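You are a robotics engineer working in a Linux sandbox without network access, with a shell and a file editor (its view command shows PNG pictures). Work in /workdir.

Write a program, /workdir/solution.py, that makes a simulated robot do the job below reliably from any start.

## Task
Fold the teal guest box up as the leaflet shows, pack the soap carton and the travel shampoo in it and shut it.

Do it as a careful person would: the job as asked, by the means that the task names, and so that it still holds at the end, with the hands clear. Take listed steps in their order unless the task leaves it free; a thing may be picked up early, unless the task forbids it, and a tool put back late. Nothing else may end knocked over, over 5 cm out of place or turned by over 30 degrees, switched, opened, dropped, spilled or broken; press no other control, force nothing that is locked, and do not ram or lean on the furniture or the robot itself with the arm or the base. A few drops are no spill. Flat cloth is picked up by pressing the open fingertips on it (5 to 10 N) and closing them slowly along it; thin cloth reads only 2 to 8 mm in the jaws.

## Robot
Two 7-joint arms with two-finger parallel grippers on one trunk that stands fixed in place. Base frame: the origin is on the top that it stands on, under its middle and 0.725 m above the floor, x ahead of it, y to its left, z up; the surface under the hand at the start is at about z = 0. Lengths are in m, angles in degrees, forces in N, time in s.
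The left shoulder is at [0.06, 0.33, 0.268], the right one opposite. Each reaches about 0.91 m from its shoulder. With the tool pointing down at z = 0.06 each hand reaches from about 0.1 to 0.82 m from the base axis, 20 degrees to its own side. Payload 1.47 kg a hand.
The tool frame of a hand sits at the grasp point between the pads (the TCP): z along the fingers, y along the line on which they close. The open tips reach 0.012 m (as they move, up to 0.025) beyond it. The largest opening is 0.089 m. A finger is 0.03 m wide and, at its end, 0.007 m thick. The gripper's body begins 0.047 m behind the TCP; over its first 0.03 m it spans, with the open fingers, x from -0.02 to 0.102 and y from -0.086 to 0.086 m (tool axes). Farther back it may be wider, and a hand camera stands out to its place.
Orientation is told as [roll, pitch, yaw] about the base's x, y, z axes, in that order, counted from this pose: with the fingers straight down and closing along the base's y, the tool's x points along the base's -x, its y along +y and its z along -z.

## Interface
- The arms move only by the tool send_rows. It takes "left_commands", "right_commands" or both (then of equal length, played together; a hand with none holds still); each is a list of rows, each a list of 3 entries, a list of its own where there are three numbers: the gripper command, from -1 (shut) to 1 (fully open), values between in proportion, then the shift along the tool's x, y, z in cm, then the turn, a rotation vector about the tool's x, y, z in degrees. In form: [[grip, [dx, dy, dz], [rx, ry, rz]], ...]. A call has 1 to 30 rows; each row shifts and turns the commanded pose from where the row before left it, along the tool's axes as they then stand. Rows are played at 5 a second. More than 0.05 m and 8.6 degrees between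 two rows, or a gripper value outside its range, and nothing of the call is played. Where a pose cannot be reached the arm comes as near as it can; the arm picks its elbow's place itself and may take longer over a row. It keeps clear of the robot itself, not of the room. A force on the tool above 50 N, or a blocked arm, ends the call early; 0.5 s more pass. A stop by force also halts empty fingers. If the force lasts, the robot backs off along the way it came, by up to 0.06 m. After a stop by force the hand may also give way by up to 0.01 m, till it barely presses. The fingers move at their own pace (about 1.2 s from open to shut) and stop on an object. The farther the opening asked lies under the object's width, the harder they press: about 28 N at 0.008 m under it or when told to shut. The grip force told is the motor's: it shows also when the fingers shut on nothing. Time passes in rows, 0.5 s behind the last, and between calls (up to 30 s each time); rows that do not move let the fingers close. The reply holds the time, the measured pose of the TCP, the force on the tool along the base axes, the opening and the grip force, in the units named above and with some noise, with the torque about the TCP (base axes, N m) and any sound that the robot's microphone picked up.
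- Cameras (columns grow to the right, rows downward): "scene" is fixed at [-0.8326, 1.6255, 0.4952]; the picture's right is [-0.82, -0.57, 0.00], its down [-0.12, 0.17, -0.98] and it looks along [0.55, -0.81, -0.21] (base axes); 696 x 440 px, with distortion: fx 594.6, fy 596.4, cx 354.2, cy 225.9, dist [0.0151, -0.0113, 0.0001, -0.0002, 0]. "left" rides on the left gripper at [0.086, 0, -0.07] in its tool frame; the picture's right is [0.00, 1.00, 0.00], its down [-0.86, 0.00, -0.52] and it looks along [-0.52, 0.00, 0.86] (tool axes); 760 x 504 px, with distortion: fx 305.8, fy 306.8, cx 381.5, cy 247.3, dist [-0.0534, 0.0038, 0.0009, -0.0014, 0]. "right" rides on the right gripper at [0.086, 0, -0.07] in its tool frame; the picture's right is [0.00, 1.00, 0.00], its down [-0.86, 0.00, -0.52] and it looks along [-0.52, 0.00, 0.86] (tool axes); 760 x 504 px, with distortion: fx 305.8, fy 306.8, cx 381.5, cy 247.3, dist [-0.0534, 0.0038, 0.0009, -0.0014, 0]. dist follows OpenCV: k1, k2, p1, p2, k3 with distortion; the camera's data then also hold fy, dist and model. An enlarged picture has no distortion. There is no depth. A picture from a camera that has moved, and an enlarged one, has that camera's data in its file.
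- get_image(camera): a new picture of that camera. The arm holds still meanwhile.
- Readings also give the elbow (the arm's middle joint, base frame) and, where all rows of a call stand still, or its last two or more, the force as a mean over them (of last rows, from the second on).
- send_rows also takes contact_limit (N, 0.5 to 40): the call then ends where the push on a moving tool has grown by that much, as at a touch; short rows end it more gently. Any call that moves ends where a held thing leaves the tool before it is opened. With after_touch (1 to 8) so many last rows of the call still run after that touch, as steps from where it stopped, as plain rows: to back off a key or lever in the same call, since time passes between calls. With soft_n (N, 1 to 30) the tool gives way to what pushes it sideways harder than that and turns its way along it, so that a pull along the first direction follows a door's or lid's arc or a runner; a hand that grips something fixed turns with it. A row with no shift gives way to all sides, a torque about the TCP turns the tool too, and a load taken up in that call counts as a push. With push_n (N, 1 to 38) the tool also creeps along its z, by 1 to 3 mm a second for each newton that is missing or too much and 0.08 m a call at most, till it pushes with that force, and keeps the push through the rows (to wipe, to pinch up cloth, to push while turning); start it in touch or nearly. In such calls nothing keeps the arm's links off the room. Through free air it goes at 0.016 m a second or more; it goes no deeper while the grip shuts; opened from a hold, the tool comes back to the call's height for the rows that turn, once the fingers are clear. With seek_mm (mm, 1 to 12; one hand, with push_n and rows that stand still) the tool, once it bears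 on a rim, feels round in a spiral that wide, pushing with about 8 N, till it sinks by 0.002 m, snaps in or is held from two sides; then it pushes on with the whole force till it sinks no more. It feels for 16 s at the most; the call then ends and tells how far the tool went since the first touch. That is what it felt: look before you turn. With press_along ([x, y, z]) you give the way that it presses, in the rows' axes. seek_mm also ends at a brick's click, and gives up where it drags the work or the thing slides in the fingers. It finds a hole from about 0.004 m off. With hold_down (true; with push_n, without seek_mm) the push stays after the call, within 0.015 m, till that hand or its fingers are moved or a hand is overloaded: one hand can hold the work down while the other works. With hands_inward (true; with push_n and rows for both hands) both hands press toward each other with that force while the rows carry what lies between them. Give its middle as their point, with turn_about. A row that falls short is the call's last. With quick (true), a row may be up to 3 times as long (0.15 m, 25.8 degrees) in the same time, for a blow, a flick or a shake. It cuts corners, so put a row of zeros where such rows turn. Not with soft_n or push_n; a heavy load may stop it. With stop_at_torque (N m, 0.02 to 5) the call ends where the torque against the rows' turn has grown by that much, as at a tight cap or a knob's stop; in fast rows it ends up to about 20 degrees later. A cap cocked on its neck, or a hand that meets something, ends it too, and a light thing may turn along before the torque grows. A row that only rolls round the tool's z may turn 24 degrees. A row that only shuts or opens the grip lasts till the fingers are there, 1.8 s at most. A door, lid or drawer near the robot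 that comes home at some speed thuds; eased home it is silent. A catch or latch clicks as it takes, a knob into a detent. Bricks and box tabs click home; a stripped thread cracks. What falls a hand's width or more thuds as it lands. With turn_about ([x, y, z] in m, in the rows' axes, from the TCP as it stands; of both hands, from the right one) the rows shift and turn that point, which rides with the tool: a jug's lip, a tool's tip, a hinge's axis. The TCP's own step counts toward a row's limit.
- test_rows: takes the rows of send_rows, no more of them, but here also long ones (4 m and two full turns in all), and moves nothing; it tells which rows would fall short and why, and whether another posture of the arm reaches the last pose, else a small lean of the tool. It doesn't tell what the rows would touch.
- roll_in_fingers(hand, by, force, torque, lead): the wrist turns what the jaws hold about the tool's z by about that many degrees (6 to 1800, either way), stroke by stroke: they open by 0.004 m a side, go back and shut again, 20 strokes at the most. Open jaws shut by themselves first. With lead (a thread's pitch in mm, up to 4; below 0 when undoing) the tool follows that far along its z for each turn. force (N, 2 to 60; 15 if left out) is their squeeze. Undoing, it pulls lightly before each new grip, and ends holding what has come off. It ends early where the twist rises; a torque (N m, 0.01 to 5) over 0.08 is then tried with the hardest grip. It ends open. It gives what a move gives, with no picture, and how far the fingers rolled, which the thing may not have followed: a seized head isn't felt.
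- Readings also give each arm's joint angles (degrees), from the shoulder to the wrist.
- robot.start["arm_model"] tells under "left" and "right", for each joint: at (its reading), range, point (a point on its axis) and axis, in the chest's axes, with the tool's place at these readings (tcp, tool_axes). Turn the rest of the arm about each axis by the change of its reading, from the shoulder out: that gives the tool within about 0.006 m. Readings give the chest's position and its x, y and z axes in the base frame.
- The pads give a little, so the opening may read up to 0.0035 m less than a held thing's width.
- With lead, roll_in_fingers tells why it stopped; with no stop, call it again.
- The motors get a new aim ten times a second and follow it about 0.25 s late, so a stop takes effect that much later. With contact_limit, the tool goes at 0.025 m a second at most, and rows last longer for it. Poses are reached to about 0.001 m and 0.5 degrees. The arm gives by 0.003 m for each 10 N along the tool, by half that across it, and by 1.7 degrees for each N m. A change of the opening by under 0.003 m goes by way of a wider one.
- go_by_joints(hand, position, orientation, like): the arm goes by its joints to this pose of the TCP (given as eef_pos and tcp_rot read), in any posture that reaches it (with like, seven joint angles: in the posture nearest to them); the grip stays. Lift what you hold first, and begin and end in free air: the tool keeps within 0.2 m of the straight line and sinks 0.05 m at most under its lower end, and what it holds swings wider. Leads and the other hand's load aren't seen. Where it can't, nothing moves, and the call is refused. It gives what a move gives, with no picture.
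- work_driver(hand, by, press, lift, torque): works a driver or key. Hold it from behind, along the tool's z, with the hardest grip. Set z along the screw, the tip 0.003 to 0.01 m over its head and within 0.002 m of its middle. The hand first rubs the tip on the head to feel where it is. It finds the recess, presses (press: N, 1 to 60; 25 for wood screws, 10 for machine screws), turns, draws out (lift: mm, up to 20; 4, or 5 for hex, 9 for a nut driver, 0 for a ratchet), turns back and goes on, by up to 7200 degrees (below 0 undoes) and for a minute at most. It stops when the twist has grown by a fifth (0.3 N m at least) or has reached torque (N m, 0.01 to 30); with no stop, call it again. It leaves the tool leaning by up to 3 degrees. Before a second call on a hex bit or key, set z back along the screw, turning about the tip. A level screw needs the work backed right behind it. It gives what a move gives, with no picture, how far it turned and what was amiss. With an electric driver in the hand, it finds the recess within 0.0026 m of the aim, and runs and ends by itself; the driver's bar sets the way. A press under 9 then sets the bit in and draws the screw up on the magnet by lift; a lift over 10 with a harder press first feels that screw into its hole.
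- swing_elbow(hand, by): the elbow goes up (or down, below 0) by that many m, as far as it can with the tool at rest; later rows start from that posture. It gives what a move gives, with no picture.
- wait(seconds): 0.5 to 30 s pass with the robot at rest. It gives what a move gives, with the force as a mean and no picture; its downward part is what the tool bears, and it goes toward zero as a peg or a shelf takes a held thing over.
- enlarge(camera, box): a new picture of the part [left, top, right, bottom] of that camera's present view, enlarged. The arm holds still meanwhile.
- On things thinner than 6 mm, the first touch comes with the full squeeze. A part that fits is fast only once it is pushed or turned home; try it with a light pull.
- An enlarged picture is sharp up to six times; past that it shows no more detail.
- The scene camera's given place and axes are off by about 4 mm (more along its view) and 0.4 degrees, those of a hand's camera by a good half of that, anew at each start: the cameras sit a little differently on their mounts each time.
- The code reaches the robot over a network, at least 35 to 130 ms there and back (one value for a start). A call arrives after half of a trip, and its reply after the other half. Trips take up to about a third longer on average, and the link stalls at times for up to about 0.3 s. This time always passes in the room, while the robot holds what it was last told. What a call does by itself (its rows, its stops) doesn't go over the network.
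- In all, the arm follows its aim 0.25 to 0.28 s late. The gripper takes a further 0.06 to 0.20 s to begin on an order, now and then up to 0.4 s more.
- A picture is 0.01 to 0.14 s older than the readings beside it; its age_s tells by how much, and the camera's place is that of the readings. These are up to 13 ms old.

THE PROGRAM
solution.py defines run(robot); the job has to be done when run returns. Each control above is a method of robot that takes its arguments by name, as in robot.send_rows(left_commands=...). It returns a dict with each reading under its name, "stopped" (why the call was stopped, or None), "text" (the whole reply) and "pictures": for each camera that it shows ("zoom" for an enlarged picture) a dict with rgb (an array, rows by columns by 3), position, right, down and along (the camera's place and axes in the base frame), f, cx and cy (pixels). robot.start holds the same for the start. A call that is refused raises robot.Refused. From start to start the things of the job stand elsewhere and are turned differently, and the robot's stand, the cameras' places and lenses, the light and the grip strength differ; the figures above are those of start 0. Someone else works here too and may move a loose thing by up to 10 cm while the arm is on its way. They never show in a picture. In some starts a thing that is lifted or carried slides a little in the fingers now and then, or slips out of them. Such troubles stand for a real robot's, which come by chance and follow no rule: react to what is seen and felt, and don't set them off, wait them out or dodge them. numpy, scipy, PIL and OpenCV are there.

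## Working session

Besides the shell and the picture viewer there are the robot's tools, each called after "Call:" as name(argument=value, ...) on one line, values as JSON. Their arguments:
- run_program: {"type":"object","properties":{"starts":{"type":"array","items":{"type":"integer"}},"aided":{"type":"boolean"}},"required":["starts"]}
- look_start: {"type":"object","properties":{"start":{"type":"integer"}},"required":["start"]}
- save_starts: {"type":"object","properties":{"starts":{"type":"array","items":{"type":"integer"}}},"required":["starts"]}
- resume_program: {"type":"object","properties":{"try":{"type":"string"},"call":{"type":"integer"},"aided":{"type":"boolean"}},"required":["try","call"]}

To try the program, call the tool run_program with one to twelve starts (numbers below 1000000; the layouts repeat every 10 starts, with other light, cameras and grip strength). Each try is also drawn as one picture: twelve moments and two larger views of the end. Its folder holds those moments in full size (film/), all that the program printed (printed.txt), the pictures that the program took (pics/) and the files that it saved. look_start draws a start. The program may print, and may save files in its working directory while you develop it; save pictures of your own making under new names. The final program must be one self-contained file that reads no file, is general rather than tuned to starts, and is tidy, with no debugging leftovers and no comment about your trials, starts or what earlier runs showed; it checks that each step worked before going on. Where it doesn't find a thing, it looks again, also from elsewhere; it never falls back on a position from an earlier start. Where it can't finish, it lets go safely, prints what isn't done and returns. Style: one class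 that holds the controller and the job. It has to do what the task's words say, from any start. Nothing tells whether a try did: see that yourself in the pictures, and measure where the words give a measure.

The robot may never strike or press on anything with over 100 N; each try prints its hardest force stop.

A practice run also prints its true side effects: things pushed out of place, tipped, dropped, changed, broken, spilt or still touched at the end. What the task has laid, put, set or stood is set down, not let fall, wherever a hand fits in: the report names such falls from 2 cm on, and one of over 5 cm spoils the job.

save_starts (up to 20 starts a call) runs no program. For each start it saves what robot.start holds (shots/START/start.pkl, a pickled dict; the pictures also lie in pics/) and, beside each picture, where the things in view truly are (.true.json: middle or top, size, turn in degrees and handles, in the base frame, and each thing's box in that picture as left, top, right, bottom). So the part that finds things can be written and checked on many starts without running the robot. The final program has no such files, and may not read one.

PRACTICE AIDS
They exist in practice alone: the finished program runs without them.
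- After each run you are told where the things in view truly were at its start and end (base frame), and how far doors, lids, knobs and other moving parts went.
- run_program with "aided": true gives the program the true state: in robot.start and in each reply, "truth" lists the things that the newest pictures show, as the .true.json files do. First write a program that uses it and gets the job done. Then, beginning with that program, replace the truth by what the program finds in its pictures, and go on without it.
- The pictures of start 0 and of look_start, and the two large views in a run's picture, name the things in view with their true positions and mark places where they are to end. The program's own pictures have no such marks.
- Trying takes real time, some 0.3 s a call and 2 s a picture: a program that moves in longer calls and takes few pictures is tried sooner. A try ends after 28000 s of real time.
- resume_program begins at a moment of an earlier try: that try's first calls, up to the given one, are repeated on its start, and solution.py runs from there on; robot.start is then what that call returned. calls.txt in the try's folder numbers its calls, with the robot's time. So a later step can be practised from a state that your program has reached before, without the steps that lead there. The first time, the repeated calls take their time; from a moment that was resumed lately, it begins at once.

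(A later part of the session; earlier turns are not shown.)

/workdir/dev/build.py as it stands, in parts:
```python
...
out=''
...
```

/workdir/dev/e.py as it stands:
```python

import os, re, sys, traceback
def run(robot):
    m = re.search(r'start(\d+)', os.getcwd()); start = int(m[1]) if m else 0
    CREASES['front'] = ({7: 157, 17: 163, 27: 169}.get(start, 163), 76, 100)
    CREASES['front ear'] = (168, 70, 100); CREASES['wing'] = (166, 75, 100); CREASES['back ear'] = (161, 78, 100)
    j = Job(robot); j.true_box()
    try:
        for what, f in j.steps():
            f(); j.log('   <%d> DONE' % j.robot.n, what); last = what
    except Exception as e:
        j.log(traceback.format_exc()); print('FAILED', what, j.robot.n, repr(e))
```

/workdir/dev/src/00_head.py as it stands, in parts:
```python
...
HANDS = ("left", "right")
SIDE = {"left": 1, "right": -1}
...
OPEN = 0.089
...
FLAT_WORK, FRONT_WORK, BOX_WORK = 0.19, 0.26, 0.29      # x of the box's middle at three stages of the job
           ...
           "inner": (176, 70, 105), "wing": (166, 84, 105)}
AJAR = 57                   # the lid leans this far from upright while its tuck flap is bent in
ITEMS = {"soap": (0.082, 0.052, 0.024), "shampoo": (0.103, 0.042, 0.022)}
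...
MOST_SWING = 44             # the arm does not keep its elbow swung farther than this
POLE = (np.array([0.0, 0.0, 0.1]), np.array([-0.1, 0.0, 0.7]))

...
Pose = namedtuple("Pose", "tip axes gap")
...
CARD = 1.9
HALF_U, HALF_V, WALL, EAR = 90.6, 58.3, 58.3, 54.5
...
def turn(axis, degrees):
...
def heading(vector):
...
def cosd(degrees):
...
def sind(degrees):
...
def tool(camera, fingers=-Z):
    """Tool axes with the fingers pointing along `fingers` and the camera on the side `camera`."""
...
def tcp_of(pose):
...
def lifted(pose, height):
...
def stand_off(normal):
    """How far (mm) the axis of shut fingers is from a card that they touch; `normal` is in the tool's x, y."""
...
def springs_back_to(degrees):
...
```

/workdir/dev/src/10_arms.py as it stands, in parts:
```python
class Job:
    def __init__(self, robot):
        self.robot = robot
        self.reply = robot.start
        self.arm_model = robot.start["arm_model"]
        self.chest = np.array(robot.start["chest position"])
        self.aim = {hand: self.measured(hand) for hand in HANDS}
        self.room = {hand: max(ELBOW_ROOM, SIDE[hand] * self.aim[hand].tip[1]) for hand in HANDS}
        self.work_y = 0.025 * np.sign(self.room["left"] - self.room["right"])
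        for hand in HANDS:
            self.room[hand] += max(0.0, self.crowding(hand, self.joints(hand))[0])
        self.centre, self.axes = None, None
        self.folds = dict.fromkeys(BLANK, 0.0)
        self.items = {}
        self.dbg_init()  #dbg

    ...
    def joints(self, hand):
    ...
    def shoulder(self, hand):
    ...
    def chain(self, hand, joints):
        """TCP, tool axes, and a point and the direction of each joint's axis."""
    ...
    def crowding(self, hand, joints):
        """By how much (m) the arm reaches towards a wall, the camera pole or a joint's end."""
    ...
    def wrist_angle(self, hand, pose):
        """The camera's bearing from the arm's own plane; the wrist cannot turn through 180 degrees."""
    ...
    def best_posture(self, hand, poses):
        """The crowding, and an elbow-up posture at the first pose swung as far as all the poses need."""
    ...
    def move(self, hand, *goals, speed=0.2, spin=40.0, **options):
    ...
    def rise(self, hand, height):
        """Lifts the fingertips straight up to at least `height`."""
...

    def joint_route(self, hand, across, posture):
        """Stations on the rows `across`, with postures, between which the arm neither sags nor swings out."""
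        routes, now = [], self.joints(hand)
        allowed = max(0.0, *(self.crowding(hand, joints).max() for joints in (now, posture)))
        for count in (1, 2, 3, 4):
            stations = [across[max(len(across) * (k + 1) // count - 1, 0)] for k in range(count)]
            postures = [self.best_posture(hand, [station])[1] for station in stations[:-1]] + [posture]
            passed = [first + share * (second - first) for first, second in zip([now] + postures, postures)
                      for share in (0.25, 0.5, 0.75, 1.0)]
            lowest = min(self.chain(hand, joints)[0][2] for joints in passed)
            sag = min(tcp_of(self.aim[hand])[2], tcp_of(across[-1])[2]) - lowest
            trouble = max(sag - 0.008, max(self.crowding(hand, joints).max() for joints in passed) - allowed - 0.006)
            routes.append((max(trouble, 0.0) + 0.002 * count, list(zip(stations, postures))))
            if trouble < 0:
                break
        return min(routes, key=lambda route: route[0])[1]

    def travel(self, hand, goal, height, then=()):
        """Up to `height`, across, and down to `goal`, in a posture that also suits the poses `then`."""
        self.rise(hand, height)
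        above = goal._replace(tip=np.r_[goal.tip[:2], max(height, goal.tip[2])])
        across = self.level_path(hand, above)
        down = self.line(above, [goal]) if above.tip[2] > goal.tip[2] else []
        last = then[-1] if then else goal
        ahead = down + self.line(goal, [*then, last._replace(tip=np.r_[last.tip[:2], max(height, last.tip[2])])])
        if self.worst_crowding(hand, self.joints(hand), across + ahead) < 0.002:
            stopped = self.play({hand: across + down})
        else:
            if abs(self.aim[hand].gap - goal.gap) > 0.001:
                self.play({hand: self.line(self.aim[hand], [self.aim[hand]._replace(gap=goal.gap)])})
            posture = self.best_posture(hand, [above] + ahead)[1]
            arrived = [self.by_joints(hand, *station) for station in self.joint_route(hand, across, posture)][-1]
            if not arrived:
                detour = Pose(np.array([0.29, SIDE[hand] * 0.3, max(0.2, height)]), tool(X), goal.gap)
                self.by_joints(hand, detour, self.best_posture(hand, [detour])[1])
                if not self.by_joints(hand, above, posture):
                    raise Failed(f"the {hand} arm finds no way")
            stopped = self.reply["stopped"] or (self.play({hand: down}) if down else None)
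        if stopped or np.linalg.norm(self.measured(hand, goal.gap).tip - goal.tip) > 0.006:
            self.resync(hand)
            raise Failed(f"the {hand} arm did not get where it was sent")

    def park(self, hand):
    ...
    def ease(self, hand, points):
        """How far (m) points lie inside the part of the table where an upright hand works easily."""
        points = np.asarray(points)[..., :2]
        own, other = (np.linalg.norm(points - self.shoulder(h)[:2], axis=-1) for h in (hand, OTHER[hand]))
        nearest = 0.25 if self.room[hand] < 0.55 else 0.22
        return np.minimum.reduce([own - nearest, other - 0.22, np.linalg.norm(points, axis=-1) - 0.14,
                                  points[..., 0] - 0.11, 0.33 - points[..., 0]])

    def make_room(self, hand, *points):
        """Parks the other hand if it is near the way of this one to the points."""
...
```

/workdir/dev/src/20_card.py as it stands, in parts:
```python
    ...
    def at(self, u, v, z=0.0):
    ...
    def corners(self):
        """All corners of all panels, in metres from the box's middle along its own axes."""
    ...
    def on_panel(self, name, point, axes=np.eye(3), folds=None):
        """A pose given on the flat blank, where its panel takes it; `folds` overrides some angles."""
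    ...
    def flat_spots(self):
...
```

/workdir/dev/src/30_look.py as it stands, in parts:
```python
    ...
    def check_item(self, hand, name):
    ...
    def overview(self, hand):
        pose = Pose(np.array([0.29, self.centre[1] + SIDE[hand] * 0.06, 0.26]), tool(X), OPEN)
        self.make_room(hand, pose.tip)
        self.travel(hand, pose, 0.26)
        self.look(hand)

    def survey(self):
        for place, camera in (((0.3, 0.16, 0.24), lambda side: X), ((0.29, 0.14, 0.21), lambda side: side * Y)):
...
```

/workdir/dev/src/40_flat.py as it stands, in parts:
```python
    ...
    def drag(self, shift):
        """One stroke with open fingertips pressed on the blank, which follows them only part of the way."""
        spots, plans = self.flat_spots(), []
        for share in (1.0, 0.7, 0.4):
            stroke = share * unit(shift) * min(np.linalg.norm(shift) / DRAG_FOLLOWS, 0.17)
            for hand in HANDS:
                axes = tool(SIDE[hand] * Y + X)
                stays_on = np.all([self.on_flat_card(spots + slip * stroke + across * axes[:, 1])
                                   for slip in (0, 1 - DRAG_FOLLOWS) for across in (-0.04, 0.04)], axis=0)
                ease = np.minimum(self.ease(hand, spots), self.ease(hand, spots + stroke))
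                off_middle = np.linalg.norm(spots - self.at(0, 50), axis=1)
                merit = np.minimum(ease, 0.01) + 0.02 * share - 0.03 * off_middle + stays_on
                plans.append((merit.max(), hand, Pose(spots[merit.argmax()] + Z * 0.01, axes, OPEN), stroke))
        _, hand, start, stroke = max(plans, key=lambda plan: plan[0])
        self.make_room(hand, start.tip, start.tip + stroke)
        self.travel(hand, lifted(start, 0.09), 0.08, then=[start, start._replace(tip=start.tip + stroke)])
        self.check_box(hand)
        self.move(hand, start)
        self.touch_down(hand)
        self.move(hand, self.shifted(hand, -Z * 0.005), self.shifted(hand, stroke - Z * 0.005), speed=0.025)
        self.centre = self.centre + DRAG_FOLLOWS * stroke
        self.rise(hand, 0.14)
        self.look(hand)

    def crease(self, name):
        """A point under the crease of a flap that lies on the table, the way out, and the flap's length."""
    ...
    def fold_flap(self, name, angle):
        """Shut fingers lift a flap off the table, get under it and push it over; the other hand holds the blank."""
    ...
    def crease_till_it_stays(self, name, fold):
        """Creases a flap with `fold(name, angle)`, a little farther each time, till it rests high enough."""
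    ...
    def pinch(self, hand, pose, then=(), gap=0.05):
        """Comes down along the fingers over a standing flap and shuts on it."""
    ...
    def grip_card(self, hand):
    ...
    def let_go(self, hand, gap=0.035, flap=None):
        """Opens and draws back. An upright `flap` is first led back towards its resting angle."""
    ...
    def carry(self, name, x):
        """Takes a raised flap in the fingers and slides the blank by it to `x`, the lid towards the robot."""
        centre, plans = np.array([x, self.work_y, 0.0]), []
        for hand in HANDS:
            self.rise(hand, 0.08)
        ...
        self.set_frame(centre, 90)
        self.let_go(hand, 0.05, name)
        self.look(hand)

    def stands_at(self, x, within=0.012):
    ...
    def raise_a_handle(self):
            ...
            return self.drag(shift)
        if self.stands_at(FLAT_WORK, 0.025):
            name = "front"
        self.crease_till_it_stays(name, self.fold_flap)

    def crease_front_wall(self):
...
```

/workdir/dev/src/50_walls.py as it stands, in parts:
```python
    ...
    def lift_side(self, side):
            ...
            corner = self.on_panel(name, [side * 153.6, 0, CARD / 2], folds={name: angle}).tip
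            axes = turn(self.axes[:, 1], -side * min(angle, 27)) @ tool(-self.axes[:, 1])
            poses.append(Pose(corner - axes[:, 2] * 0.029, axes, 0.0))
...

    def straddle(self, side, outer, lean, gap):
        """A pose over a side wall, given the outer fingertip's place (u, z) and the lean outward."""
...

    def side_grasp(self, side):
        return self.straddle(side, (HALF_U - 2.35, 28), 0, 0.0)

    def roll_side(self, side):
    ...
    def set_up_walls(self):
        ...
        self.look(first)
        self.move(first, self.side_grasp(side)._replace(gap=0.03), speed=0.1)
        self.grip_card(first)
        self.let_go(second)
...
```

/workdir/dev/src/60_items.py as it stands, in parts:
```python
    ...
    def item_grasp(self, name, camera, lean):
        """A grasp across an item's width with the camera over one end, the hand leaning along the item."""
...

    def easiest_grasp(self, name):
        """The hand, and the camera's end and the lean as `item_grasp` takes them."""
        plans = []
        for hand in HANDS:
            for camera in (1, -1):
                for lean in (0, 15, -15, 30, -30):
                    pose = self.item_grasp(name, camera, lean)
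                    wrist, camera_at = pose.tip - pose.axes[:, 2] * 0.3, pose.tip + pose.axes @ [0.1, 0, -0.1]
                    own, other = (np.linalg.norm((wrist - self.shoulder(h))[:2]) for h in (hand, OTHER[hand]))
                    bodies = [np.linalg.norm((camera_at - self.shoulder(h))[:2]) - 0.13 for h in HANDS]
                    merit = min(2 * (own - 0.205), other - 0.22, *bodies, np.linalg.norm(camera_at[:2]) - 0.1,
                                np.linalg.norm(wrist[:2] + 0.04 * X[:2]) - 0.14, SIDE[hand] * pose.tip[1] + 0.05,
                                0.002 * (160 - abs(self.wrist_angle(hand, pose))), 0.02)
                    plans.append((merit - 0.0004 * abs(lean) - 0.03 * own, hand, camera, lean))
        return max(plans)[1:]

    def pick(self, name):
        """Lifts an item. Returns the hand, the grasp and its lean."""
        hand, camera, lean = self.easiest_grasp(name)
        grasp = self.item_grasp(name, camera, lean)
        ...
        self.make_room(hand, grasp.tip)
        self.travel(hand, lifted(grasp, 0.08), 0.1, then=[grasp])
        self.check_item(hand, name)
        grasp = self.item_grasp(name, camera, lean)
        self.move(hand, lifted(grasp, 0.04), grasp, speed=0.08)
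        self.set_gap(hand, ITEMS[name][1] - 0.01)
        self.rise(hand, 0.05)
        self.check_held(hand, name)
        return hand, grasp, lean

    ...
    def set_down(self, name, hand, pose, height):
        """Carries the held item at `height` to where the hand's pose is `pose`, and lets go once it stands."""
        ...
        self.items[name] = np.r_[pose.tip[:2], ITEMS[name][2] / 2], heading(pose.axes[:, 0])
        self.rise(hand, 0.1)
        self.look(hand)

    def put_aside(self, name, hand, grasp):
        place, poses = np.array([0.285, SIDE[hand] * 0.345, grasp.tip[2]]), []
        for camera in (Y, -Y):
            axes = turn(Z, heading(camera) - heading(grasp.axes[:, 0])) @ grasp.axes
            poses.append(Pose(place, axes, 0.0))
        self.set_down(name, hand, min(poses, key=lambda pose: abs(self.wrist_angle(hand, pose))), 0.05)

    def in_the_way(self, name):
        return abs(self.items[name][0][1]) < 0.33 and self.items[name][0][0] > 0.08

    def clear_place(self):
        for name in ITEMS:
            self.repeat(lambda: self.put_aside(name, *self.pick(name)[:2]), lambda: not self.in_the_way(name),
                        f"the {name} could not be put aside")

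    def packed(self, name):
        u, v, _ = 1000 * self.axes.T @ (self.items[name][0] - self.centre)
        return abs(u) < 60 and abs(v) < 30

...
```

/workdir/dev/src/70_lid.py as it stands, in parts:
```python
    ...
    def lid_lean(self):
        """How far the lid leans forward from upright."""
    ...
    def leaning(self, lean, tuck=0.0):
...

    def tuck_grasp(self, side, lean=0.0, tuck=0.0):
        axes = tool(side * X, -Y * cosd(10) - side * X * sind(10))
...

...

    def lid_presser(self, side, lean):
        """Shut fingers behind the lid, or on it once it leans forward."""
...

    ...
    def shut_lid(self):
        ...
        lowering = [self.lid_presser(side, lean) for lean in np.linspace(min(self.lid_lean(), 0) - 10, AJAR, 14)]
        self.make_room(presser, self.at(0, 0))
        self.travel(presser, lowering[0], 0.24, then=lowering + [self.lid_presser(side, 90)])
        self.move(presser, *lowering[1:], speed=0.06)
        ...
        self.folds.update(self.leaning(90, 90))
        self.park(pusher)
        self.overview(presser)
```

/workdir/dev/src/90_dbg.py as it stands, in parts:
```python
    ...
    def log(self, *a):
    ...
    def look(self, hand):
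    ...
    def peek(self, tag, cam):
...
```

```bash
cd /workdir; python3 - <<'EOF'
import re
def sub(f,a,b,n=1):
    s=open(f).read(); assert a in s,(f,a); open(f,'w').write(s.replace(a,b) if n==0 else s.replace(a,b,n))
# 5 ease reach
sub('dev/src/10_arms.py',"""        return np.minimum.reduce([own - nearest, other - 0.22, np.linalg.norm(points, axis=-1) - 0.14,
                                  points[..., 0] - 0.11, 0.33 - points[..., 0]])
""","""        return np.minimum.reduce([own - nearest, 0.6 - own, other - 0.22, np.linalg.norm(points, axis=-1) - 0.14,
                                  points[..., 0] - 0.11, 0.33 - points[..., 0]])

    def body_clearance(self, pose):
        \"\"\"How far (m) a hand stays from the arms' bases and the camera pole.\"\"\"
        outline = tcp_of(pose) + HAND_OUTLINE @ pose.axes.T
        bases = [np.linalg.norm((outline - self.shoulder(hand))[:, :2], axis=1).min() - 0.065 for hand in HANDS]
        return min(*bases, np.linalg.norm(outline[:, :2] - [0.015, 0.0], axis=1).min() - 0.05)
""")
sub('dev/src/00_head.py',"""POLE = (""","""HAND_OUTLINE = np.array([(x, side * y, z) for side in (1, 0, -1) for x, y, z in (
    (0.015, 0.055, 0.012), (-0.015, 0.055, 0.012), (0.02, 0.086, -0.05), (-0.02, 0.086, -0.05), (0.11, 0.025, -0.08),
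    (-0.058, 0.022, -0.1), (0.03, 0.03, -0.2), (-0.03, 0.03, -0.2))])
POLE = (""")
# 3 handle
sub('dev/src/40_flat.py',"""        if self.stands_at(FLAT_WORK, 0.025):
            name = "front"
        self.crease_till_it_stays(name, self.fold_flap)
""","""        if name == "front" or self.stands_at(FLAT_WORK, 0.025):
            return self.crease_till_it_stays("front", self.fold_flap)
        self.fold_flap(name, 108)
""")
# 4 holder lean
sub('dev/src/50_walls.py',"min(angle, 27)","min(angle, 24)")
sub('dev/src/50_walls.py',"""    def side_grasp(self, side):
        return self.straddle(side, (HALF_U - 2.35, 28), 0, 0.0)
""","""    def side_grasp(self, side, lean=0):
        \"\"\"A pinch on a finished side wall, the hand leaning forward along it.\"\"\"
        pose = self.straddle(side, (HALF_U - 2.35, 28), 0, 0.0)
        return pose._replace(axes=turn(self.axes[:, 0], lean) @ pose.axes)
""")
sub('dev/src/50_walls.py',"""        self.move(first, self.side_grasp(side)._replace(gap=0.03), speed=0.1)
""","""        holding = self.side_grasp(side, 20)._replace(gap=0.03)
        self.move(first, lifted(holding, 0.05), holding, speed=0.1)
""")
# 2 grasps
s=open('dev/src/60_items.py').read()
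a=s.index("    def easiest_grasp"); b=s.index("    def pick(")
s=s[:a]+'''    def easiest_grasp(self, name):
        """The hand, and the camera's end and the lean as `item_grasp` takes them."""
        ways = [(hand, camera, lean) for hand in HANDS for camera in (1, -1) for lean in (0, 15, -15, 30, -30, 42, -42)]
        across = {hand: np.linalg.norm((self.items[name][0] - self.shoulder(hand))[:2]) for hand in HANDS}
        plans = []
        for way in sorted(ways, key=lambda way: abs(way[2]) + 100 * across[way[0]] + 100 * ((name, way) in self.no_good)):
            grasp = self.item_grasp(name, *way[1:])
            poses = [lifted(grasp, 0.09), grasp]
            merit = min(self.body_clearance(grasp) - 0.02, 0.7 - across[way[0]], self.body_clearance(poses[0]) - 0.02)
            if merit > -0.015:
                merit = min(merit, 0.004 - self.best_posture(way[0], poses)[0])
            else:
                merit -= 1
            plans.append((merit - 0.05 * ((name, way) in self.no_good), way))
            if plans[-1][0] > 0:
                break
        return max(plans)[1]

'''+s[b:]
s=s.replace('''        self.travel(hand, lifted(grasp, 0.08), 0.1, then=[grasp])
        self.check_item(hand, name)
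''','''        try:
            self.travel(hand, lifted(grasp, 0.08), 0.1, then=[grasp])
        except Failed:
            self.no_good.append((name, (hand, camera, lean)))
            raise
        self.check_item(hand, name)
''')
a=s.index("    def put_aside"); b=s.index("    def in_the_way")
s=s[:a]+'''    def put_aside(self, name, hand, grasp):
        """Sets the held item down beside the work place, where nothing else lies."""
        taken = [(corner, 0.07) for corner in self.centre + self.corners() @ self.axes.T]
        taken += [(spot, 0.09) for spot in self.flat_spots()]
        taken += [(self.items[other][0], 0.14) for other in ITEMS if other != name]
        plans = []
        for side in (1, -1):
            for y in np.arange(0.345, max(0.35, self.room[HANDS[side < 0]] - 0.1), 0.06):
                place = np.array([0.285, side * y, grasp.tip[2]])
                free = min(np.linalg.norm((place - spot)[:2]) - margin for spot, margin in taken)
                far = np.linalg.norm((place - self.shoulder(hand))[:2])
                for camera in (Y, -Y):
                    pose = Pose(place, turn(Z, heading(camera) - heading(grasp.axes[:, 0])) @ grasp.axes, grasp.gap)
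                    merit = min(free, 0.75 - far, 0.004 - self.best_posture(hand, [lifted(pose, 0.09), pose])[0], 0.0)
                    plans.append((merit - 0.02 * far - 0.00002 * abs(self.wrist_angle(hand, pose)), pose))
        self.set_down(name, hand, max(plans, key=lambda plan: plan[0])[1], 0.06)

'''+s[b:]
open('dev/src/60_items.py','w').write(s)
sub('dev/src/10_arms.py',"self.items = {}","self.items = {}",1) if False else None
sub('dev/src/00_head.py',"        self.items = {}\n","        self.items, self.no_good = {}, []\n")
# 1 lid
sub('dev/src/00_head.py',"AJAR = 57 ","HELD = 10                   # the lid leans this far from upright while its wings are creased\nAJAR = 57 ")
s=open('dev/src/70_lid.py').read()
a=s.index("    def tuck_grasp"); b=s.index("    def lid_presser")
s=s[:a]+'''    def tuck_grasp(self, side, lean=HELD, tuck=0.0):
        outward = 10 if self.room[HANDS[side < 0]] > 0.55 else 3
        axes = tool(side * X, -Y * cosd(outward) - side * X * sind(outward))
        return self.on_panel("tuck", [side * 57, 259, CARD / 2], axes, self.leaning(lean, tuck))

    def take_lid(self, side):
        """A finger behind the tuck flap's edge stands the lid up; then the hand pinches the flap."""
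        hand, grasp, poses = HANDS[side < 0], self.tuck_grasp(side), []
        for lean in np.linspace(min(self.lid_lean(), -10) - 7, 0, 8):
            gap = np.interp(lean, [-25, 0], [OPEN, 0.03])
            along = side * np.interp(lean, [-40, 0], [0 if self.room[hand] < 0.55 else 45, 45])
            edge = self.on_panel("tuck", [along, 284, 0], folds=self.leaning(lean)).tip
            poses.append(Pose(edge - self.axes[:, 1] * gap / 2 - Z * 0.023, tool(side * self.axes[:, 0]), gap))
        poses.append(grasp._replace(gap=0.02))
        self.make_room(hand, poses[0].tip, grasp.tip)
        self.travel(hand, poses[0], poses[0].tip[2] + 0.05, then=poses)
        self.move(hand, *poses[1:], speed=0.06)
        self.grip_card(hand)
        self.folds.update(self.leaning(HELD))

    def sweep_wing(self, name, angle):
        """Creases a wing of the held lid right round against it; past square the hand turns with it."""
        side, poses = name[1], []
        hand, hinge = HANDS[side < 0], self.on_panel("lid", [side * 82.5, 192, CARD / 2])
        outward, up, forward = (hinge.axes * [side, 1, 1]).T
        for reached in np.linspace(min(self.folds[name], 70) - 15, angle, 18):
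            along = outward * cosd(reached) + forward * sind(reached)
            normal = outward * sind(reached) - forward * cosd(reached)
            axes = tool(outward if reached < 90 else normal, -up)
            poses.append(Pose(hinge.tip + (30 * along + stand_off(normal @ axes[:, :2]) * normal) / 1000, axes, 0.0))
        outside = Pose(hinge.tip + outward * 0.06 + forward * 0.03, poses[0].axes, 0.0)
        self.travel(hand, poses[0], 0.18, then=poses)
        self.move(hand, *poses[1:], speed=0.06, spin=30)
        self.peek('swept', hand)  #dbg
        back = [pose for pose in poses[-2::-1] if np.dot(pose.axes[:, 0], outward) < 0.999]
        self.move(hand, *back, outside, speed=0.06, spin=30)
        self.rise(hand, 0.18)
        self.folds[name] = springs_back_to(angle)
        self.look(hand)

    def crease_lid_flaps(self):
        side = 1 if self.work_y >= 0 else -1
        first, second = HANDS[side < 0], HANDS[side > 0]
        self.overview(first)
        self.take_lid(side)
        self.crease_till_it_stays(("wing", -side), self.sweep_wing)
        creasing = [self.tuck_grasp(-side, HELD - (48 + HELD) * share, 86 * share) for share in np.linspace(0, 1, 10)]
        self.pinch(second, creasing[0], creasing, gap=0.035)
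        self.let_go(first)
        self.crease_till_it_stays(("wing", side), self.sweep_wing)
        self.make_room(second, creasing[-1].tip)
        self.move(second, *creasing[1:], creasing[-1], creasing[-1], speed=0.06, spin=20)
        self.peek('tuck', second)  #dbg
        self.move(second, self.tuck_grasp(-side, -42, 65), self.tuck_grasp(-side, -36, 45), speed=0.06, spin=20)
        self.let_go(second, 0.05)
        self.folds.update(self.leaning(-36, 44))
        self.overview(first)

'''+s[b:]
open('dev/src/70_lid.py','w').write(s)
sub('dev/src/30_look.py',"np.array([0.29, self.centre[1] + SIDE[hand] * 0.06, 0.26])","np.array([0.31, self.centre[1], 0.25])")
sub('dev/src/30_look.py',"self.travel(hand, pose, 0.26)\n        self.look(hand)\n\n    def survey","self.travel(hand, pose, 0.25)\n        self.look(hand)\n\n    def survey")
EOF
python3 dev/build.py dev/e.py; (TH=0.010 python3 dev/fake.py 7 0 1 2 3 > /tmp/f1.txt 2>&1 &  TH=0.010 python3 dev/fake.py 4 5 6 8 9 > /tmp/f2.txt 2>&1; wait); cat /tmp/f1.txt /tmp/f2.txt | cut -c1-260
```

```text
1249 lines
Traceback (most recent call last):
  File "/workdir/dev/fake.py", line 88, in <module>
    for a in sys.argv[1:]: go(int(a))
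                           ~~^^^^^^^^
  File "/workdir/dev/fake.py", line 80, in go
    try: f()
         ~^^
  File "solution.py", line 989, in clear_place
    self.repeat(lambda: self.put_aside(name, *self.pick(name)[:2]), lambda: not self.in_the_way(name),
    ~~~~~~~~~~~^^^^^^^^^^^^^^^^^^^^^^^^^^^^^^^^^^^^^^^^^^^^^^^^^^^^^^^^^^^^^^^^^^^^^^^^^^^^^^^^^^^^^^^
  File "solution.py", line 1125, in repeat
    action()
    ~~~~~~^^
  File "solution.py", line 989, in <lambda>
    self.repeat(lambda: self.put_aside(name, *self.pick(name)[:2]), lambda: not self.in_the_way(name),
                                              ~~~~~~~~~^^^^^^
  File "solution.py", line 931, in pick
    hand, camera, lean = self.easiest_grasp(name)
                         ~~~~~~~~~~~~~~~~~~^^^^^^
  File "solution.py", line 916, in easiest_grasp
    for way in sorted(ways, key=lambda way: abs(way[2]) + 100 * across[way[0]] + 100 * ((name, way) in self.no_good)):
               ~~~~~~^^^^^^^^^^^^^^^^^^^^^^^^^^^^^^^^^^^^^^^^^^^^^^^^^^^^^^^^^^^^^^^^^^^^^^^^^^^^^^^^^^^^^^^^^^^^^^^^
  File "solution.py", line 916, in <lambda>
    for way in sorted(ways, key=lambda way: abs(way[2]) + 100 * across[way[0]] + 100 * ((name, way) in self.no_good)):
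                                                                                                       ^^^^^^^^^^^^
AttributeError: 'Job' object has no attribute 'no_good'
Traceback (most recent call last):
  File "/workdir/dev/fake.py", line 88, in <module>
    for a in sys.argv[1:]: go(int(a))
                           ~~^^^^^^^^
  File "/workdir/dev/fake.py", line 80, in go
    try: f()
         ~^^
  File "solution.py", line 989, in clear_place
    self.repeat(lambda: self.put_aside(name, *self.pick(name)[:2]), lambda: not self.in_the_way(name),
    ~~~~~~~~~~~^^^^^^^^^^^^^^^^^^^^^^^^^^^^^^^^^^^^^^^^^^^^^^^^^^^^^^^^^^^^^^^^^^^^^^^^^^^^^^^^^^^^^^^
  File "solution.py", line 1125, in repeat
    action()
    ~~~~~~^^
  File "solution.py", line 989, in <lambda>
    self.repeat(lambda: self.put_aside(name, *self.pick(name)[:2]), lambda: not self.in_the_way(name),
                                              ~~~~~~~~~^^^^^^
  File "solution.py", line 931, in pick
    hand, camera, lean = self.easiest_grasp(name)
                         ~~~~~~~~~~~~~~~~~~^^^^^^
  File "solution.py", line 916, in easiest_grasp
    for way in sorted(ways, key=lambda way: abs(way[2]) + 100 * across[way[0]] + 100 * ((name, way) in self.no_good)):
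               ~~~~~~^^^^^^^^^^^^^^^^^^^^^^^^^^^^^^^^^^^^^^^^^^^^^^^^^^^^^^^^^^^^^^^^^^^^^^^^^^^^^^^^^^^^^^^^^^^^^^^^
  File "solution.py", line 916, in <lambda>
    for way in sorted(ways, key=lambda way: abs(way[2]) + 100 * across[way[0]] + 100 * ((name, way) in self.no_good)):
                                                                                                       ^^^^^^^^^^^^
AttributeError: 'Job' object has no attribute 'no_good'Traceback (most recent call last):
  File "<stdin>", line 93, in <module>
  File "<stdin>", line 3, in sub
AssertionError: ('dev/src/00_head.py', '        self.items = {}\n')
```

```bash
cd /workdir; cat > dev/ed.py <<'EOF'
import glob
def find(a):
    fs=[f for f in sorted(glob.glob('/workdir/dev/src/*.py')) if a in open(f).read()]
    assert len(fs)==1,(fs,a[:80]); return fs[0]
def sub(a,b):
    f=find(a); s=open(f).read(); assert s.count(a)==1,(f,s.count(a),a[:80]); open(f,'w').write(s.replace(a,b))
def between(a,b,new):
    """replace from start of a up to (not including) b; b=None -> end of file"""
    f=find(a); s=open(f).read(); i=s.index(a); j=len(s) if b is None else s.index(b,i+1); open(f,'w').write(s[:i]+new+s[j:])
EOF
cd dev; python3 - <<'EOF'
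from ed import *
sub("        self.items = {}\n","        self.items, self.no_good = {}, []\n")
sub("AJAR = 57 ","HELD = 10                   # the lid leans this far from upright while its wings are creased\nAJAR = 57 ")
between("    def tuck_grasp","    def lid_presser",'''    def tuck_grasp(self, side, lean=HELD, tuck=0.0):
        outward = 10 if self.room[HANDS[side < 0]] > 0.55 else 3
        axes = tool(side * X, -Y * cosd(outward) - side * X * sind(outward))
        return self.on_panel("tuck", [side * 57, 259, CARD / 2], axes, self.leaning(lean, tuck))

    def take_lid(self, side):
        """A finger behind the tuck flap's edge stands the lid up; then the hand pinches the flap."""
        hand, grasp, poses = HANDS[side < 0], self.tuck_grasp(side), []
        for lean in np.linspace(min(self.lid_lean(), -10) - 7, 0, 8):
            gap = np.interp(lean, [-25, 0], [OPEN, 0.03])
            along = side * np.interp(lean, [-40, 0], [0 if self.room[hand] < 0.55 else 45, 45])
            edge = self.on_panel("tuck", [along, 284, 0], folds=self.leaning(lean)).tip
            poses.append(Pose(edge - self.axes[:, 1] * gap / 2 - Z * 0.023, tool(side * self.axes[:, 0]), gap))
        poses.append(grasp._replace(gap=0.02))
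        self.make_room(hand, poses[0].tip, grasp.tip)
        self.travel(hand, poses[0], poses[0].tip[2] + 0.05, then=poses)
        self.move(hand, *poses[1:], speed=0.06)
        self.grip_card(hand)
        self.folds.update(self.leaning(HELD))

    def sweep_wing(self, name, angle):
        """Creases a wing of the held lid right round against it; past square the hand turns with it."""
        side, poses = name[1], []
        hand, hinge = HANDS[side < 0], self.on_panel("lid", [side * 82.5, 192, CARD / 2])
        outward, up, forward = (hinge.axes * [side, 1, 1]).T
        for reached in np.linspace(min(self.folds[name], 70) - 15, angle, 18):
            along = outward * cosd(reached) + forward * sind(reached)
            normal = outward * sind(reached) - forward * cosd(reached)
            axes = tool(outward if reached < 90 else normal, -up)
            poses.append(Pose(hinge.tip + (30 * along + stand_off(normal @ axes[:, :2]) * normal) / 1000, axes, 0.0))
        outside = Pose(hinge.tip + outward * 0.06 + forward * 0.03, poses[0].axes, 0.0)
        self.travel(hand, poses[0], 0.18, then=poses)
        self.move(hand, *poses[1:], speed=0.06, spin=30)
        self.peek('swept', hand)  #dbg
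        back = [pose for pose in poses[-2::-1] if np.dot(pose.axes[:, 0], outward) < 0.999]
        self.move(hand, *back, outside, speed=0.06, spin=30)
        self.rise(hand, 0.18)
        self.folds[name] = springs_back_to(angle)
        self.look(hand)

    def crease_lid_flaps(self):
        side = 1 if self.work_y >= 0 else -1
        first, second = HANDS[side < 0], HANDS[side > 0]
        self.overview(first)
        self.take_lid(side)
        self.crease_till_it_stays(("wing", -side), self.sweep_wing)
        creasing = [self.tuck_grasp(-side, HELD - (48 + HELD) * share, 86 * share) for share in np.linspace(0, 1, 10)]
        self.pinch(second, creasing[0], creasing, gap=0.035)
        self.let_go(first)
        self.crease_till_it_stays(("wing", side), self.sweep_wing)
        self.make_room(second, creasing[-1].tip)
        self.move(second, *creasing[1:], creasing[-1], creasing[-1], speed=0.06, spin=20)
        self.peek('tuck', second)  #dbg
        self.move(second, self.tuck_grasp(-side, -42, 65), self.tuck_grasp(-side, -36, 45), speed=0.06, spin=20)
        self.let_go(second, 0.05)
        self.folds.update(self.leaning(-36, 44))
        self.overview(first)

''')
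sub("np.array([0.29, self.centre[1] + SIDE[hand] * 0.06, 0.26])","np.array([0.31, self.centre[1], 0.25])")
sub("self.travel(hand, pose, 0.26)\n        self.look(hand)\n\n    def survey","self.travel(hand, pose, 0.25)\n        self.look(hand)\n\n    def survey")
EOF
cd /workdir; python3 dev/build.py dev/e.py; (TH=0.010 python3 dev/fake.py 7 0 1 2 3 > /tmp/f1.txt 2>&1 &  TH=0.010 python3 dev/fake.py 4 5 6 8 9 > /tmp/f2.txt 2>&1; wait); cat /tmp/f1.txt /tmp/f2.txt | cut -c1-260 | head -120
```

```text
1252 lines
== 7 t= 19 41 79 146 279 386 450 512 555 calls 274
   <pick soap right 1 42 <carry left 0.0088 4 <pick soap right 1 0 <pick shampoo left 1 -15 <pick shampoo left 1 0 drags 0
     travel<pinch<carry l dip 0.014
     sweep_front_ear<crease_front_ears hands -dist -0.013
     fold_flap<crease_side_flaps hands -dist -0.016
     pinch<crease_lid_flaps hands -dist -0.009
     set_gap<grip_card<pinch hands -dist -0.009
     set_gap<let_go<crease_lid_flaps hands -dist -0.009
     let_go<crease_lid_flaps hands -dist -0.011
     travel<shut_lid hands -dist -0.002
     travel<park<shut_lid hands -dist -0.010
== 0 t= 26 49 176 243 360 465 521 589 628 calls 313
   <pick shampoo right 1 -15 <carry left -0.011599999999999989 22 <carry left 0.0088 4 <pick soap left 1 0 <pick shampoo right 1 0 drags 1
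     lever<fold_flap<raise_a_handle hands -dist -0.012
     fold_flap<raise_a_handle<crease_front_wall hands -dist -0.010
     fold_flap<raise_a_handle<crease_front_wall r crowd1 0.011
     rise<carry<raise_a_handle r crowd1 0.012
     rise<travel<park r crowd0 0.023
     travel<park<make_room r crowd0 0.025
     let_go<carry<raise_a_handle l crowd8 0.050
     let_go<carry<raise_a_handle l crowd3 0.086
     let_go<carry<raise_a_handle l miss 0.068
     set_gap<let_go<carry l crowd8 0.047
     set_gap<let_go<carry l miss 0.059
     set_gap<let_go<carry l crowd3 0.079
     let_go<carry<raise_a_handle l crowd12 0.057
     let_go<carry<raise_a_handle l crowd2 0.069
     rise<travel<park l crowd12 0.060
     rise<travel<park l miss 0.054
     travel<park<make_room l crowd12 0.054
     travel<park<make_room l dip 0.038
     travel<park<make_room l crowd8 0.064
     travel<park<make_room l crowd2 0.059
     sweep_front_ear<crease_front_ears hands -dist -0.013
     fold_flap<crease_side_flaps hands -dist -0.016
     travel<shut_lid hands -dist -0.001
     travel<park<shut_lid hands -dist -0.015
== 1 t= 22 44 99 167 300 405 452 514 554 calls 283
   <pick soap left -1 0 <carry left 0.0085 5 <pick soap left 1 0 <pick shampoo left 1 0 drags 1
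     rise<drag<raise_a_handle r crowd0 0.026
     travel<fold_flap<raise_a_handle r crowd0 0.032
     travel<hold_down<fold_flap hands -dist -0.008
     sweep_front_ear<crease_front_ears hands -dist -0.013
     fold_flap<crease_side_flaps hands -dist -0.016
     travel<park<shut_lid hands -dist -0.013
== 2 t= 23 44 90 165 299 408 477 539 578 calls 297
   <pick soap right 1 -30 <carry left 0.0085 5 <pick soap right 1 0 <pick shampoo left 1 30 <pick shampoo left 1 0 drags 0
     travel<hold_down<fold_flap r crowd0 0.015
     travel<hold_down<fold_flap hands -dist -0.012
     fold_flap<raise_a_handle<crease_front_wall hands -dist -0.016
     sweep_front_ear<crease_front_ears hands -dist -0.013
     rise<sweep_front_ear<crease_front_ears r crowd0 0.013
     rise<travel<hold_down r crowd0 0.017
     fold_flap<crease_side_flaps hands -dist -0.016
     travel<pinch<raise_back l dip 0.047
     travel<park<shut_lid hands -dist -0.013
== 3 t= 27 50 155 225 343 450 494 556 595 calls 305
   <pick soap right -1 0 <carry left -0.011300000000000004 21 <carry left 0.0088 4 <pick soap right 1 0 <pick shampoo right 1 0 drags 0
     lever<fold_flap<raise_a_handle hands -dist -0.013
     fold_flap<raise_a_handle<crease_front_wall hands -dist -0.011
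     fold_flap<raise_a_handle<crease_front_wall l crowd0 0.012
     rise<carry<raise_a_handle l crowd0 0.016
     travel<pinch<carry l crowd0 0.016
     travel<pinch<carry l dip 0.068
     sweep_front_ear<crease_front_ears hands -dist -0.013
     rise<sweep_front_ear<crease_front_ears l crowd0 0.013
     rise<travel<pinch l crowd0 0.017
     fold_flap<crease_side_flaps hands -dist -0.016
     travel<park<shut_lid hands -dist -0.013
== 4 t= 25 57 94 171 304 409 473 536 575 calls 293
   <pick shampoo left 1 15 <carry left 0.007000000000000001 10 <pick soap left 1 -15 <pick soap left 1 0 <pick shampoo left 1 0 drags 0
     sweep_front_ear<crease_front_ears hands -dist -0.013
     rise<sweep_front_ear<crease_front_ears r crowd0 0.013
     rise<travel<hold_down r crowd0 0.017
     travel<hold_down<fold_flap r crowd0 0.015
     fold_flap<crease_side_flaps hands -dist -0.016
     travel<park<shut_lid hands -dist -0.013
== 5 t= 23 46 154 223 341 447 491 554 593 calls 306
   <pick shampoo right -1 0 <carry left -0.011300000000000004 21 <carry left 0.0088 4 <pick soap right 1 0 <pick shampoo right 1 0 drags 0
     fold_flap<raise_a_handle<crease_front_wall hands -dist -0.013
     sweep_front_ear<crease_front_ears hands -dist -0.013
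     fold_flap<crease_side_flaps hands -dist -0.016
     travel<park<shut_lid hands -dist -0.013
== 6 t= 26 44 86 156 288 398 465 525 565 calls 289
   <pick soap left 1 42 <carry left 0.007600000000000001 8 <pick soap left 1 0 <pick shampoo right 1 -15 <pick shampoo right 1 0 drags 0
     travel<set_down<put_aside l crowd0 0.039
     touch_down<set_down<put_aside l crowd0 0.047
     set_gap<set_down<put_aside l crowd0 0.047
     rise<set_down<put_aside l crowd0 0.044
     travel<fold_flap<raise_a_handle l crowd0 0.032
     fold_flap<raise_a_handle<crease_front_wall hands -dist -0.015
     let_go<carry<bring_to hands -dist -0.007
     rise<travel<park hands -dist -0.007
     travel<park<make_room hands -dist -0.015
     sweep_front_ear<crease_front_ears hands -dist -0.013
     fold_flap<crease_side_flaps hands -dist -0.016
     travel<park<shut_lid hands -dist -0.013
== 8 t= 22 42 155 224 342 450 516 577 616 calls 317
   <pick soap left 1 15 <carry left -0.011300000000000046 21 <carry left 0.0088 4 <pick soap left 1 0 <pick shampoo right 1 42 <pick shampoo right 1 0 drags 0
     travel<fold_flap<raise_a_handle l crowd0 0.026
     lever<fold_flap<raise_a_handle hands -dist -0.012
     fold_flap<raise_a_handle<crease_front_wall hands -dist -0.010
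     sweep_front_ear<crease_front_ears hands -dist -0.013
     fold_flap<crease_side_flaps hands -dist -0.016
     travel<park<shut_lid hands -dist -0.013
== 9 t= 25 25 108 176 309 414 481 543 583 calls 296
   <carry left 0.0082 6 <pick soap left 1 15 <pick soap left 1 0 <pick shampoo left 1 0 drags 3
     travel<park<make_room r crowd0 0.019
     fold_flap<raise_a_handle<crease_front_wall hands -dist -0.012
     sweep_front_ear<crease_front_ears hands -dist -0.013
     fold_flap<crease_side_flaps hands -dist -0.016
     travel<park<shut_lid hands -dist -0.013
```

```bash
cd /workdir/dev; python3 - <<'EOF'
from ed import *
sub('self.let_go(hand, 0.05, name)','self.let_go(hand, 0.05, name if name == "front" else None)')
sub("np.r_[last.tip[:2], max(height, last.tip[2])]","np.r_[last.tip[:2], max(height, 0.1, last.tip[2])]")
sub("""        self.rise(hand, 0.14)
        self.look(hand)

    def crease(""","""        self.rise(hand, 0.1)
        self.look(hand)

    def crease(""")
between("    def joint_route","    def travel",'''    def joint_route(self, hand, across, posture):
        """Stations on or above the rows `across`, with postures, between which the arm neither sags nor swings out."""
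        routes, now = [], self.joints(hand)
        allowed = max(0.0, *(self.crowding(hand, joints).max() for joints in (now, posture)))
        for count, higher in ((1, 0), (2, 0), (3, 0), (4, 0), (2, 0.05), (3, 0.05), (4, 0.05), (6, 0.03)):
            stations = [lifted(across[max(len(across) * k // count - 1, 0)], higher) for k in range(1, count)]
            postures = [self.best_posture(hand, [station])[1] for station in stations] + [posture]
            passed = [first + share * (second - first) for first, second in zip([now] + postures, postures)
                      for share in (0.25, 0.5, 0.75, 1.0)]
            lowest = min(self.chain(hand, joints)[0][2] for joints in passed)
            sag = min(tcp_of(self.aim[hand])[2], tcp_of(across[-1])[2]) - lowest
            trouble = max(sag - 0.008, max(self.crowding(hand, joints).max() for joints in passed) - allowed - 0.006)
            routes.append((max(trouble, 0.0) + 0.001 * count, list(zip(stations + across[-1:], postures))))
            if trouble < 0.002:
                break
        self.log('   <route', hand, [round(route[0], 3) for route in routes])  #dbg
        return min(routes, key=lambda route: route[0])[1]

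''')
sub("outward = 10 if self.room[HANDS[side < 0]] > 0.55 else 3","outward = 10 if self.room[HANDS[side < 0]] > 0.55 else 5")
sub('''        self.make_room(presser, self.at(0, 0))
''','''        waiting = Pose(self.at(-side * 170, -110, 140), tool(self.axes[:, 1]), 0.0)
        self.travel(pusher, waiting, 0.14)
''')
sub('''        self.park(pusher)
        self.overview(presser)''','''        self.move(pusher, waiting)
        self.park(pusher)
        self.overview(presser)''')
sub('''        self.set_down(name, hand, max(plans''','''        self.log('   <aside', [(round(plan[0], 3), plan[1].tip.round(2)) for plan in plans])  #dbg
        self.set_down(name, hand, max(plans''')
EOF
cd /workdir; python3 dev/build.py dev/e.py; (TH=0.015 python3 dev/fake.py 7 0 1 2 3 > /tmp/f1.txt 2>&1 &  TH=0.015 python3 dev/fake.py 6 8 9 > /tmp/f2.txt 2>&1; wait); cat /tmp/f1.txt /tmp/f2.txt | grep -v 'dist -0.01[2-9]' | cut -c1-200 | head -60; grep -h '<aside' /tmp/fake6/log.txt | cut -c1-700; grep -h '<route' /tmp/fake[236]/log.txt | awk 'length>45'
```

```text
1256 lines
== 7 t= 19 41 79 148 281 388 451 513 560 calls 277
   <pick soap right 1 42 <carry left 0.0088 4 <pick soap right 1 0 <pick shampoo left 1 -15 <pick shampoo left 1 0 drags 0
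== 0 t= 26 49 175 241 359 464 522 589 629 calls 315
   <pick shampoo right 1 -15 <carry left -0.011599999999999989 22 <carry left 0.0088 4 <pick soap left 1 0 <pick shampoo right 1 0 drags 1
     fold_flap<raise_a_handle<crease_front_wall hands -dist -0.010
== 1 t= 22 44 96 168 301 406 453 516 556 calls 285
   <pick soap left -1 0 <carry left 0.0085 5 <pick soap left 1 0 <pick shampoo left 1 0 drags 1
     travel<hold_down<fold_flap hands -dist -0.008
== 2 t= 23 44 90 172 306 417 486 548 588 calls 304
   <pick soap right 1 -30 <carry left 0.0085 5 <pick soap right 1 0 <pick shampoo left 1 30 <pick shampoo left 1 0 drags 0
     rise<travel<hold_down r crowd0 0.017
     travel<pinch<raise_back l dip 0.039
== 3 t= 27 50 157 227 346 453 497 559 599 calls 306
   <pick soap right -1 0 <carry left -0.011300000000000004 21 <carry left 0.0088 4 <pick soap right 1 0 <pick shampoo right 1 0 drags 0
     fold_flap<raise_a_handle<crease_front_wall hands -dist -0.011
== 6 t= 26 44 86 160 295 401 467 528 568 calls 291
   <pick soap left 1 42 <carry left 0.007600000000000001 8 <pick soap left 1 0 <pick shampoo right 1 -15 <pick shampoo right 1 0 drags 0
     travel<set_down<put_aside l crowd0 0.039
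     touch_down<set_down<put_aside l crowd0 0.047
     set_gap<set_down<put_aside l crowd0 0.047
     rise<set_down<put_aside l crowd0 0.044
     travel<fold_flap<raise_a_handle l crowd0 0.032
     let_go<carry<bring_to hands -dist -0.007
     rise<travel<park hands -dist -0.007
     sweep_front_ear<crease_front_ears l crowd0 0.021
     rise<sweep_front_ear<crease_front_ears l crowd0 0.098
     rise<travel<pinch l crowd0 0.105
     travel<pinch<sweep_front_ear l crowd0 0.106
     travel<pinch<sweep_front_ear l dip 0.064
== 8 t= 22 42 153 222 340 448 514 575 615 calls 316
   <pick soap left 1 15 <carry left -0.011300000000000046 21 <carry left 0.0088 4 <pick soap left 1 0 <pick shampoo right 1 42 <pick shampoo right 1 0 drags 0
     fold_flap<raise_a_handle<crease_front_wall hands -dist -0.010
== 9 t= 25 25 107 182 314 419 487 549 589 calls 301
   <carry left 0.0082 6 <pick soap left 1 15 <pick soap left 1 0 <pick shampoo left 1 0 drags 3
   <aside [(np.float64(-0.006), array([0.28, 0.34, 0.01])), (np.float64(-0.025), array([0.28, 0.34, 0.01])), (np.float64(-0.017), array([ 0.28, -0.34,  0.01])), (np.float64(-0.963), array([ 0.28, -0.34,  0.01])), (np.float64(-0.037), array([ 0.28, -0.4 ,  0.01])), (np.float64(-0.965), array([ 0.28, -0.4 ,  0.01])), (np.float64(-0.096), array([ 0.28, -0.46,  0.01])), (np.float64(-0.971), array([ 0.28, -0.46,  0.01])), (np.float64(-0.989), array([ 0.28, -0.52,  0.01])), (np.float64(-0.977), array([ 0.28, -0.52,  0.01])), (np.float64(-0.985), array([ 0.28, -0.58,  0.01])), (np.float64(-0.983), array([ 0.28, -0.58,  0.01]))]
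   <aside [(np.float64(-0.015), array([0.28, 0.34, 0.01])), (np.float64(-0.988), array([0.28, 0.34, 0.01])), (np.float64(-0.006), array([ 0.28, -0.34,  0.01])), (np.float64(-0.006), array([ 0.28, -0.34,  0.01])), (np.float64(-0.007), array([ 0.28, -0.4 ,  0.01])), (np.float64(-0.006), array([ 0.28, -0.4 ,  0.01])), (np.float64(-0.008), array([ 0.28, -0.46,  0.01])), (np.float64(-0.006), array([ 0.28, -0.46,  0.01])), (np.float64(-0.009), array([ 0.28, -0.52,  0.01])), (np.float64(-0.007), array([ 0.28, -0.52,  0.01])), (np.float64(-0.01), array([ 0.28, -0.58,  0.01])), (np.float64(-0.008), array([ 0.28, -0.58,  0.01]))]
   <route right [np.float64(0.008), np.float64(0.011), 0.003]
   <route right [np.float64(0.037), np.float64(0.019), 0.003]
   <route right [np.float64(0.026), np.float64(0.006), 0.003]
   <route right [np.float64(0.028), np.float64(0.009), 0.003]
   <route left [np.float64(0.065), np.float64(0.045), np.float64(0.043), np.float64(0.042), np.float64(0.039), np.float64(0.035), np.float64(0.034), np.float64(0.033)]
   <route right [np.float64(0.016), np.float64(0.017), 0.003]
   <route right [np.float64(0.031), np.float64(0.009), 0.003]
   <route left [np.float64(0.036), np.float64(0.021), np.float64(0.012), 0.004]
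   <route left [np.float64(0.052), np.float64(0.032), 0.003]
   <route left [np.float64(0.014), np.float64(0.015), np.float64(0.039), np.float64(0.041), 0.002]
   <route left [np.float64(0.076), np.float64(0.073), np.float64(0.074), np.float64(0.075), np.float64(0.058), np.float64(0.059), np.float64(0.06), np.float64(0.067)]
   <route left [np.float64(0.016), np.float64(0.016), 0.003]
   <route left [np.float64(0.031), np.float64(0.009), 0.003]
```

```bash
cd /workdir; grep -n 'CROWD0=0.0[2-9]\|CROWD0=0.1' -B3 /tmp/fake6/log.txt | sed 's/ b=\[[^]]*\] e=[^F]*F=\[[^]]*\]//' | cut -c1-170 | head -50; grep -n 'route left \[np.float64(0.065' -B4 -A7 /tmp/fake2/log.txt | sed 's/ b=\[[^]]*\] e=[^F]*F=\[[^]]*\]//' | cut -c1-170
```

```text
23-   <aside [(np.float64(-0.006), array([0.28, 0.34, 0.01])), (np.float64(-0.025), array([0.28, 0.34, 0.01])), (np.float64(-0.017), array([ 0.28, -0.34,  0.01])), (np.fl
24-[17 36s] rise<travel<set_down l p=[0.174 0.212 0.06 ] w=50.0 j=[-24  44  11] 
25-   <route left [0.001]
26:[18 38s] by_joints<travel<set_down l p=[0.285 0.345 0.06 ] w=50.0 CROWD0=0.039 j=[-11 -30  30] 
27:[19 41s] touch_down<set_down<put_aside l p=[0.285 0.345 0.009] w=50.0 CROWD0=0.047 j=[  3 -30  17] 
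28:[20 43s] set_gap<set_down<put_aside l p=[0.285 0.345 0.009] w=58.0 CROWD0=0.047 j=[  3 -30  17] 
29:[21 44s] rise<set_down<put_aside l p=[0.285 0.345 0.1  ] w=58.0 CROWD0=0.032 j=[-20 -30  39] 
30:[22 46s] travel<fold_flap<once l p=[0.285 0.345 0.1  ] w=2.0 CROWD0=0.031 j=[-20 -30  39] 
--
71-[59 117s] sweep_front_ear<once<repeat r p=[ 0.318 -0.085  0.029] w=2.0 j=[ -1  23 133] 
72-[60 119s] travel<sweep_front_ear<once l p=[0.339 0.086 0.02 ] w=2.0 j=[  7  64 141] 
73-[61 123s] sweep_front_ear<once<repeat l p=[0.299 0.04  0.02 ] w=2.0 j=[ 10  68 155] 
74:[62 127s] sweep_front_ear<once<repeat l p=[0.298 0.103 0.02 ] w=2.0 CROWD0=0.021 j=[  9 115 146] 
75:[63 128s] rise<sweep_front_ear<once l p=[0.298 0.103 0.08 ] w=2.0 CROWD0=0.098 j=[ 25 126 155] 
--
78-[66 131s] let_go<sweep_front_ear<once r p=[ 0.32  -0.085  0.089] w=40.0 j=[-11  23 127] 
79-[67 132s] rise<travel<park r p=[ 0.32  -0.085  0.1  ] w=40.0 j=[-12  22 127] 
80-[68 134s] travel<park<make_room r p=[ 0.29 -0.25  0.12] w=40.0 j=[-43   6 105] 
81:[69 135s] rise<travel<pinch l p=[0.298 0.103 0.089] w=2.0 CROWD0=0.105 j=[ 26 127 156] 
82:[70 136s] travel<pinch<sweep_front_ear l p=[0.298 0.103 0.089] w=50.0 CROWD0=0.104 j=[ 26 127 156] 
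178-[161 305s] rise<crease_side_flaps<go l p=[0.29  0.021 0.08 ] w=2.0 j=[  6 142 147] 
179-[162 306s] rise<crease_side_flaps<go r p=[ 0.29  -0.207  0.08 ] w=2.0 j=[-41  45  91] 
180-[163 306s] rise<travel<pinch l p=[0.29  0.021 0.087] w=2.0 j=[  7 142 148] 
181-[164 308s] travel<pinch<raise_back l p=[0.29  0.021 0.087] w=35.0 j=[  7 142 148] 
182:   <route left [np.float64(0.065), np.float64(0.045), np.float64(0.043), np.float64(0.042), np.float64(0.039), np.float64(0.035), np.float64(0.034), np.float64(0.033)
183-[165 311s] by_joints<travel<pinch l p=[0.277 0.035 0.117] w=35.0 j=[-13   0 104] 
184-[166 313s] by_joints<travel<pinch l p=[0.262 0.05  0.117] w=35.0 j=[-16   0  57] 
185-[167 315s] by_joints<travel<pinch l p=[0.246 0.066 0.117] w=35.0 j=[-20   0  13] 
186-[168 317s] by_joints<travel<pinch l p=[0.231 0.082 0.117] w=35.0 j=[-24   0 -29] 
187-[169 319s] by_joints<travel<pinch l p=[0.215 0.098 0.117] w=35.0 j=[-31   0 -71] 
188-[170 321s] by_joints<travel<pinch l p=[0.199 0.114 0.087] w=35.0 j=[ -36    0 -115] 
189-[171 322s] pinch<raise_back<set_up_walls l p=[0.205 0.114 0.027] w=35.0 j=[ -21    1 -113] 
```

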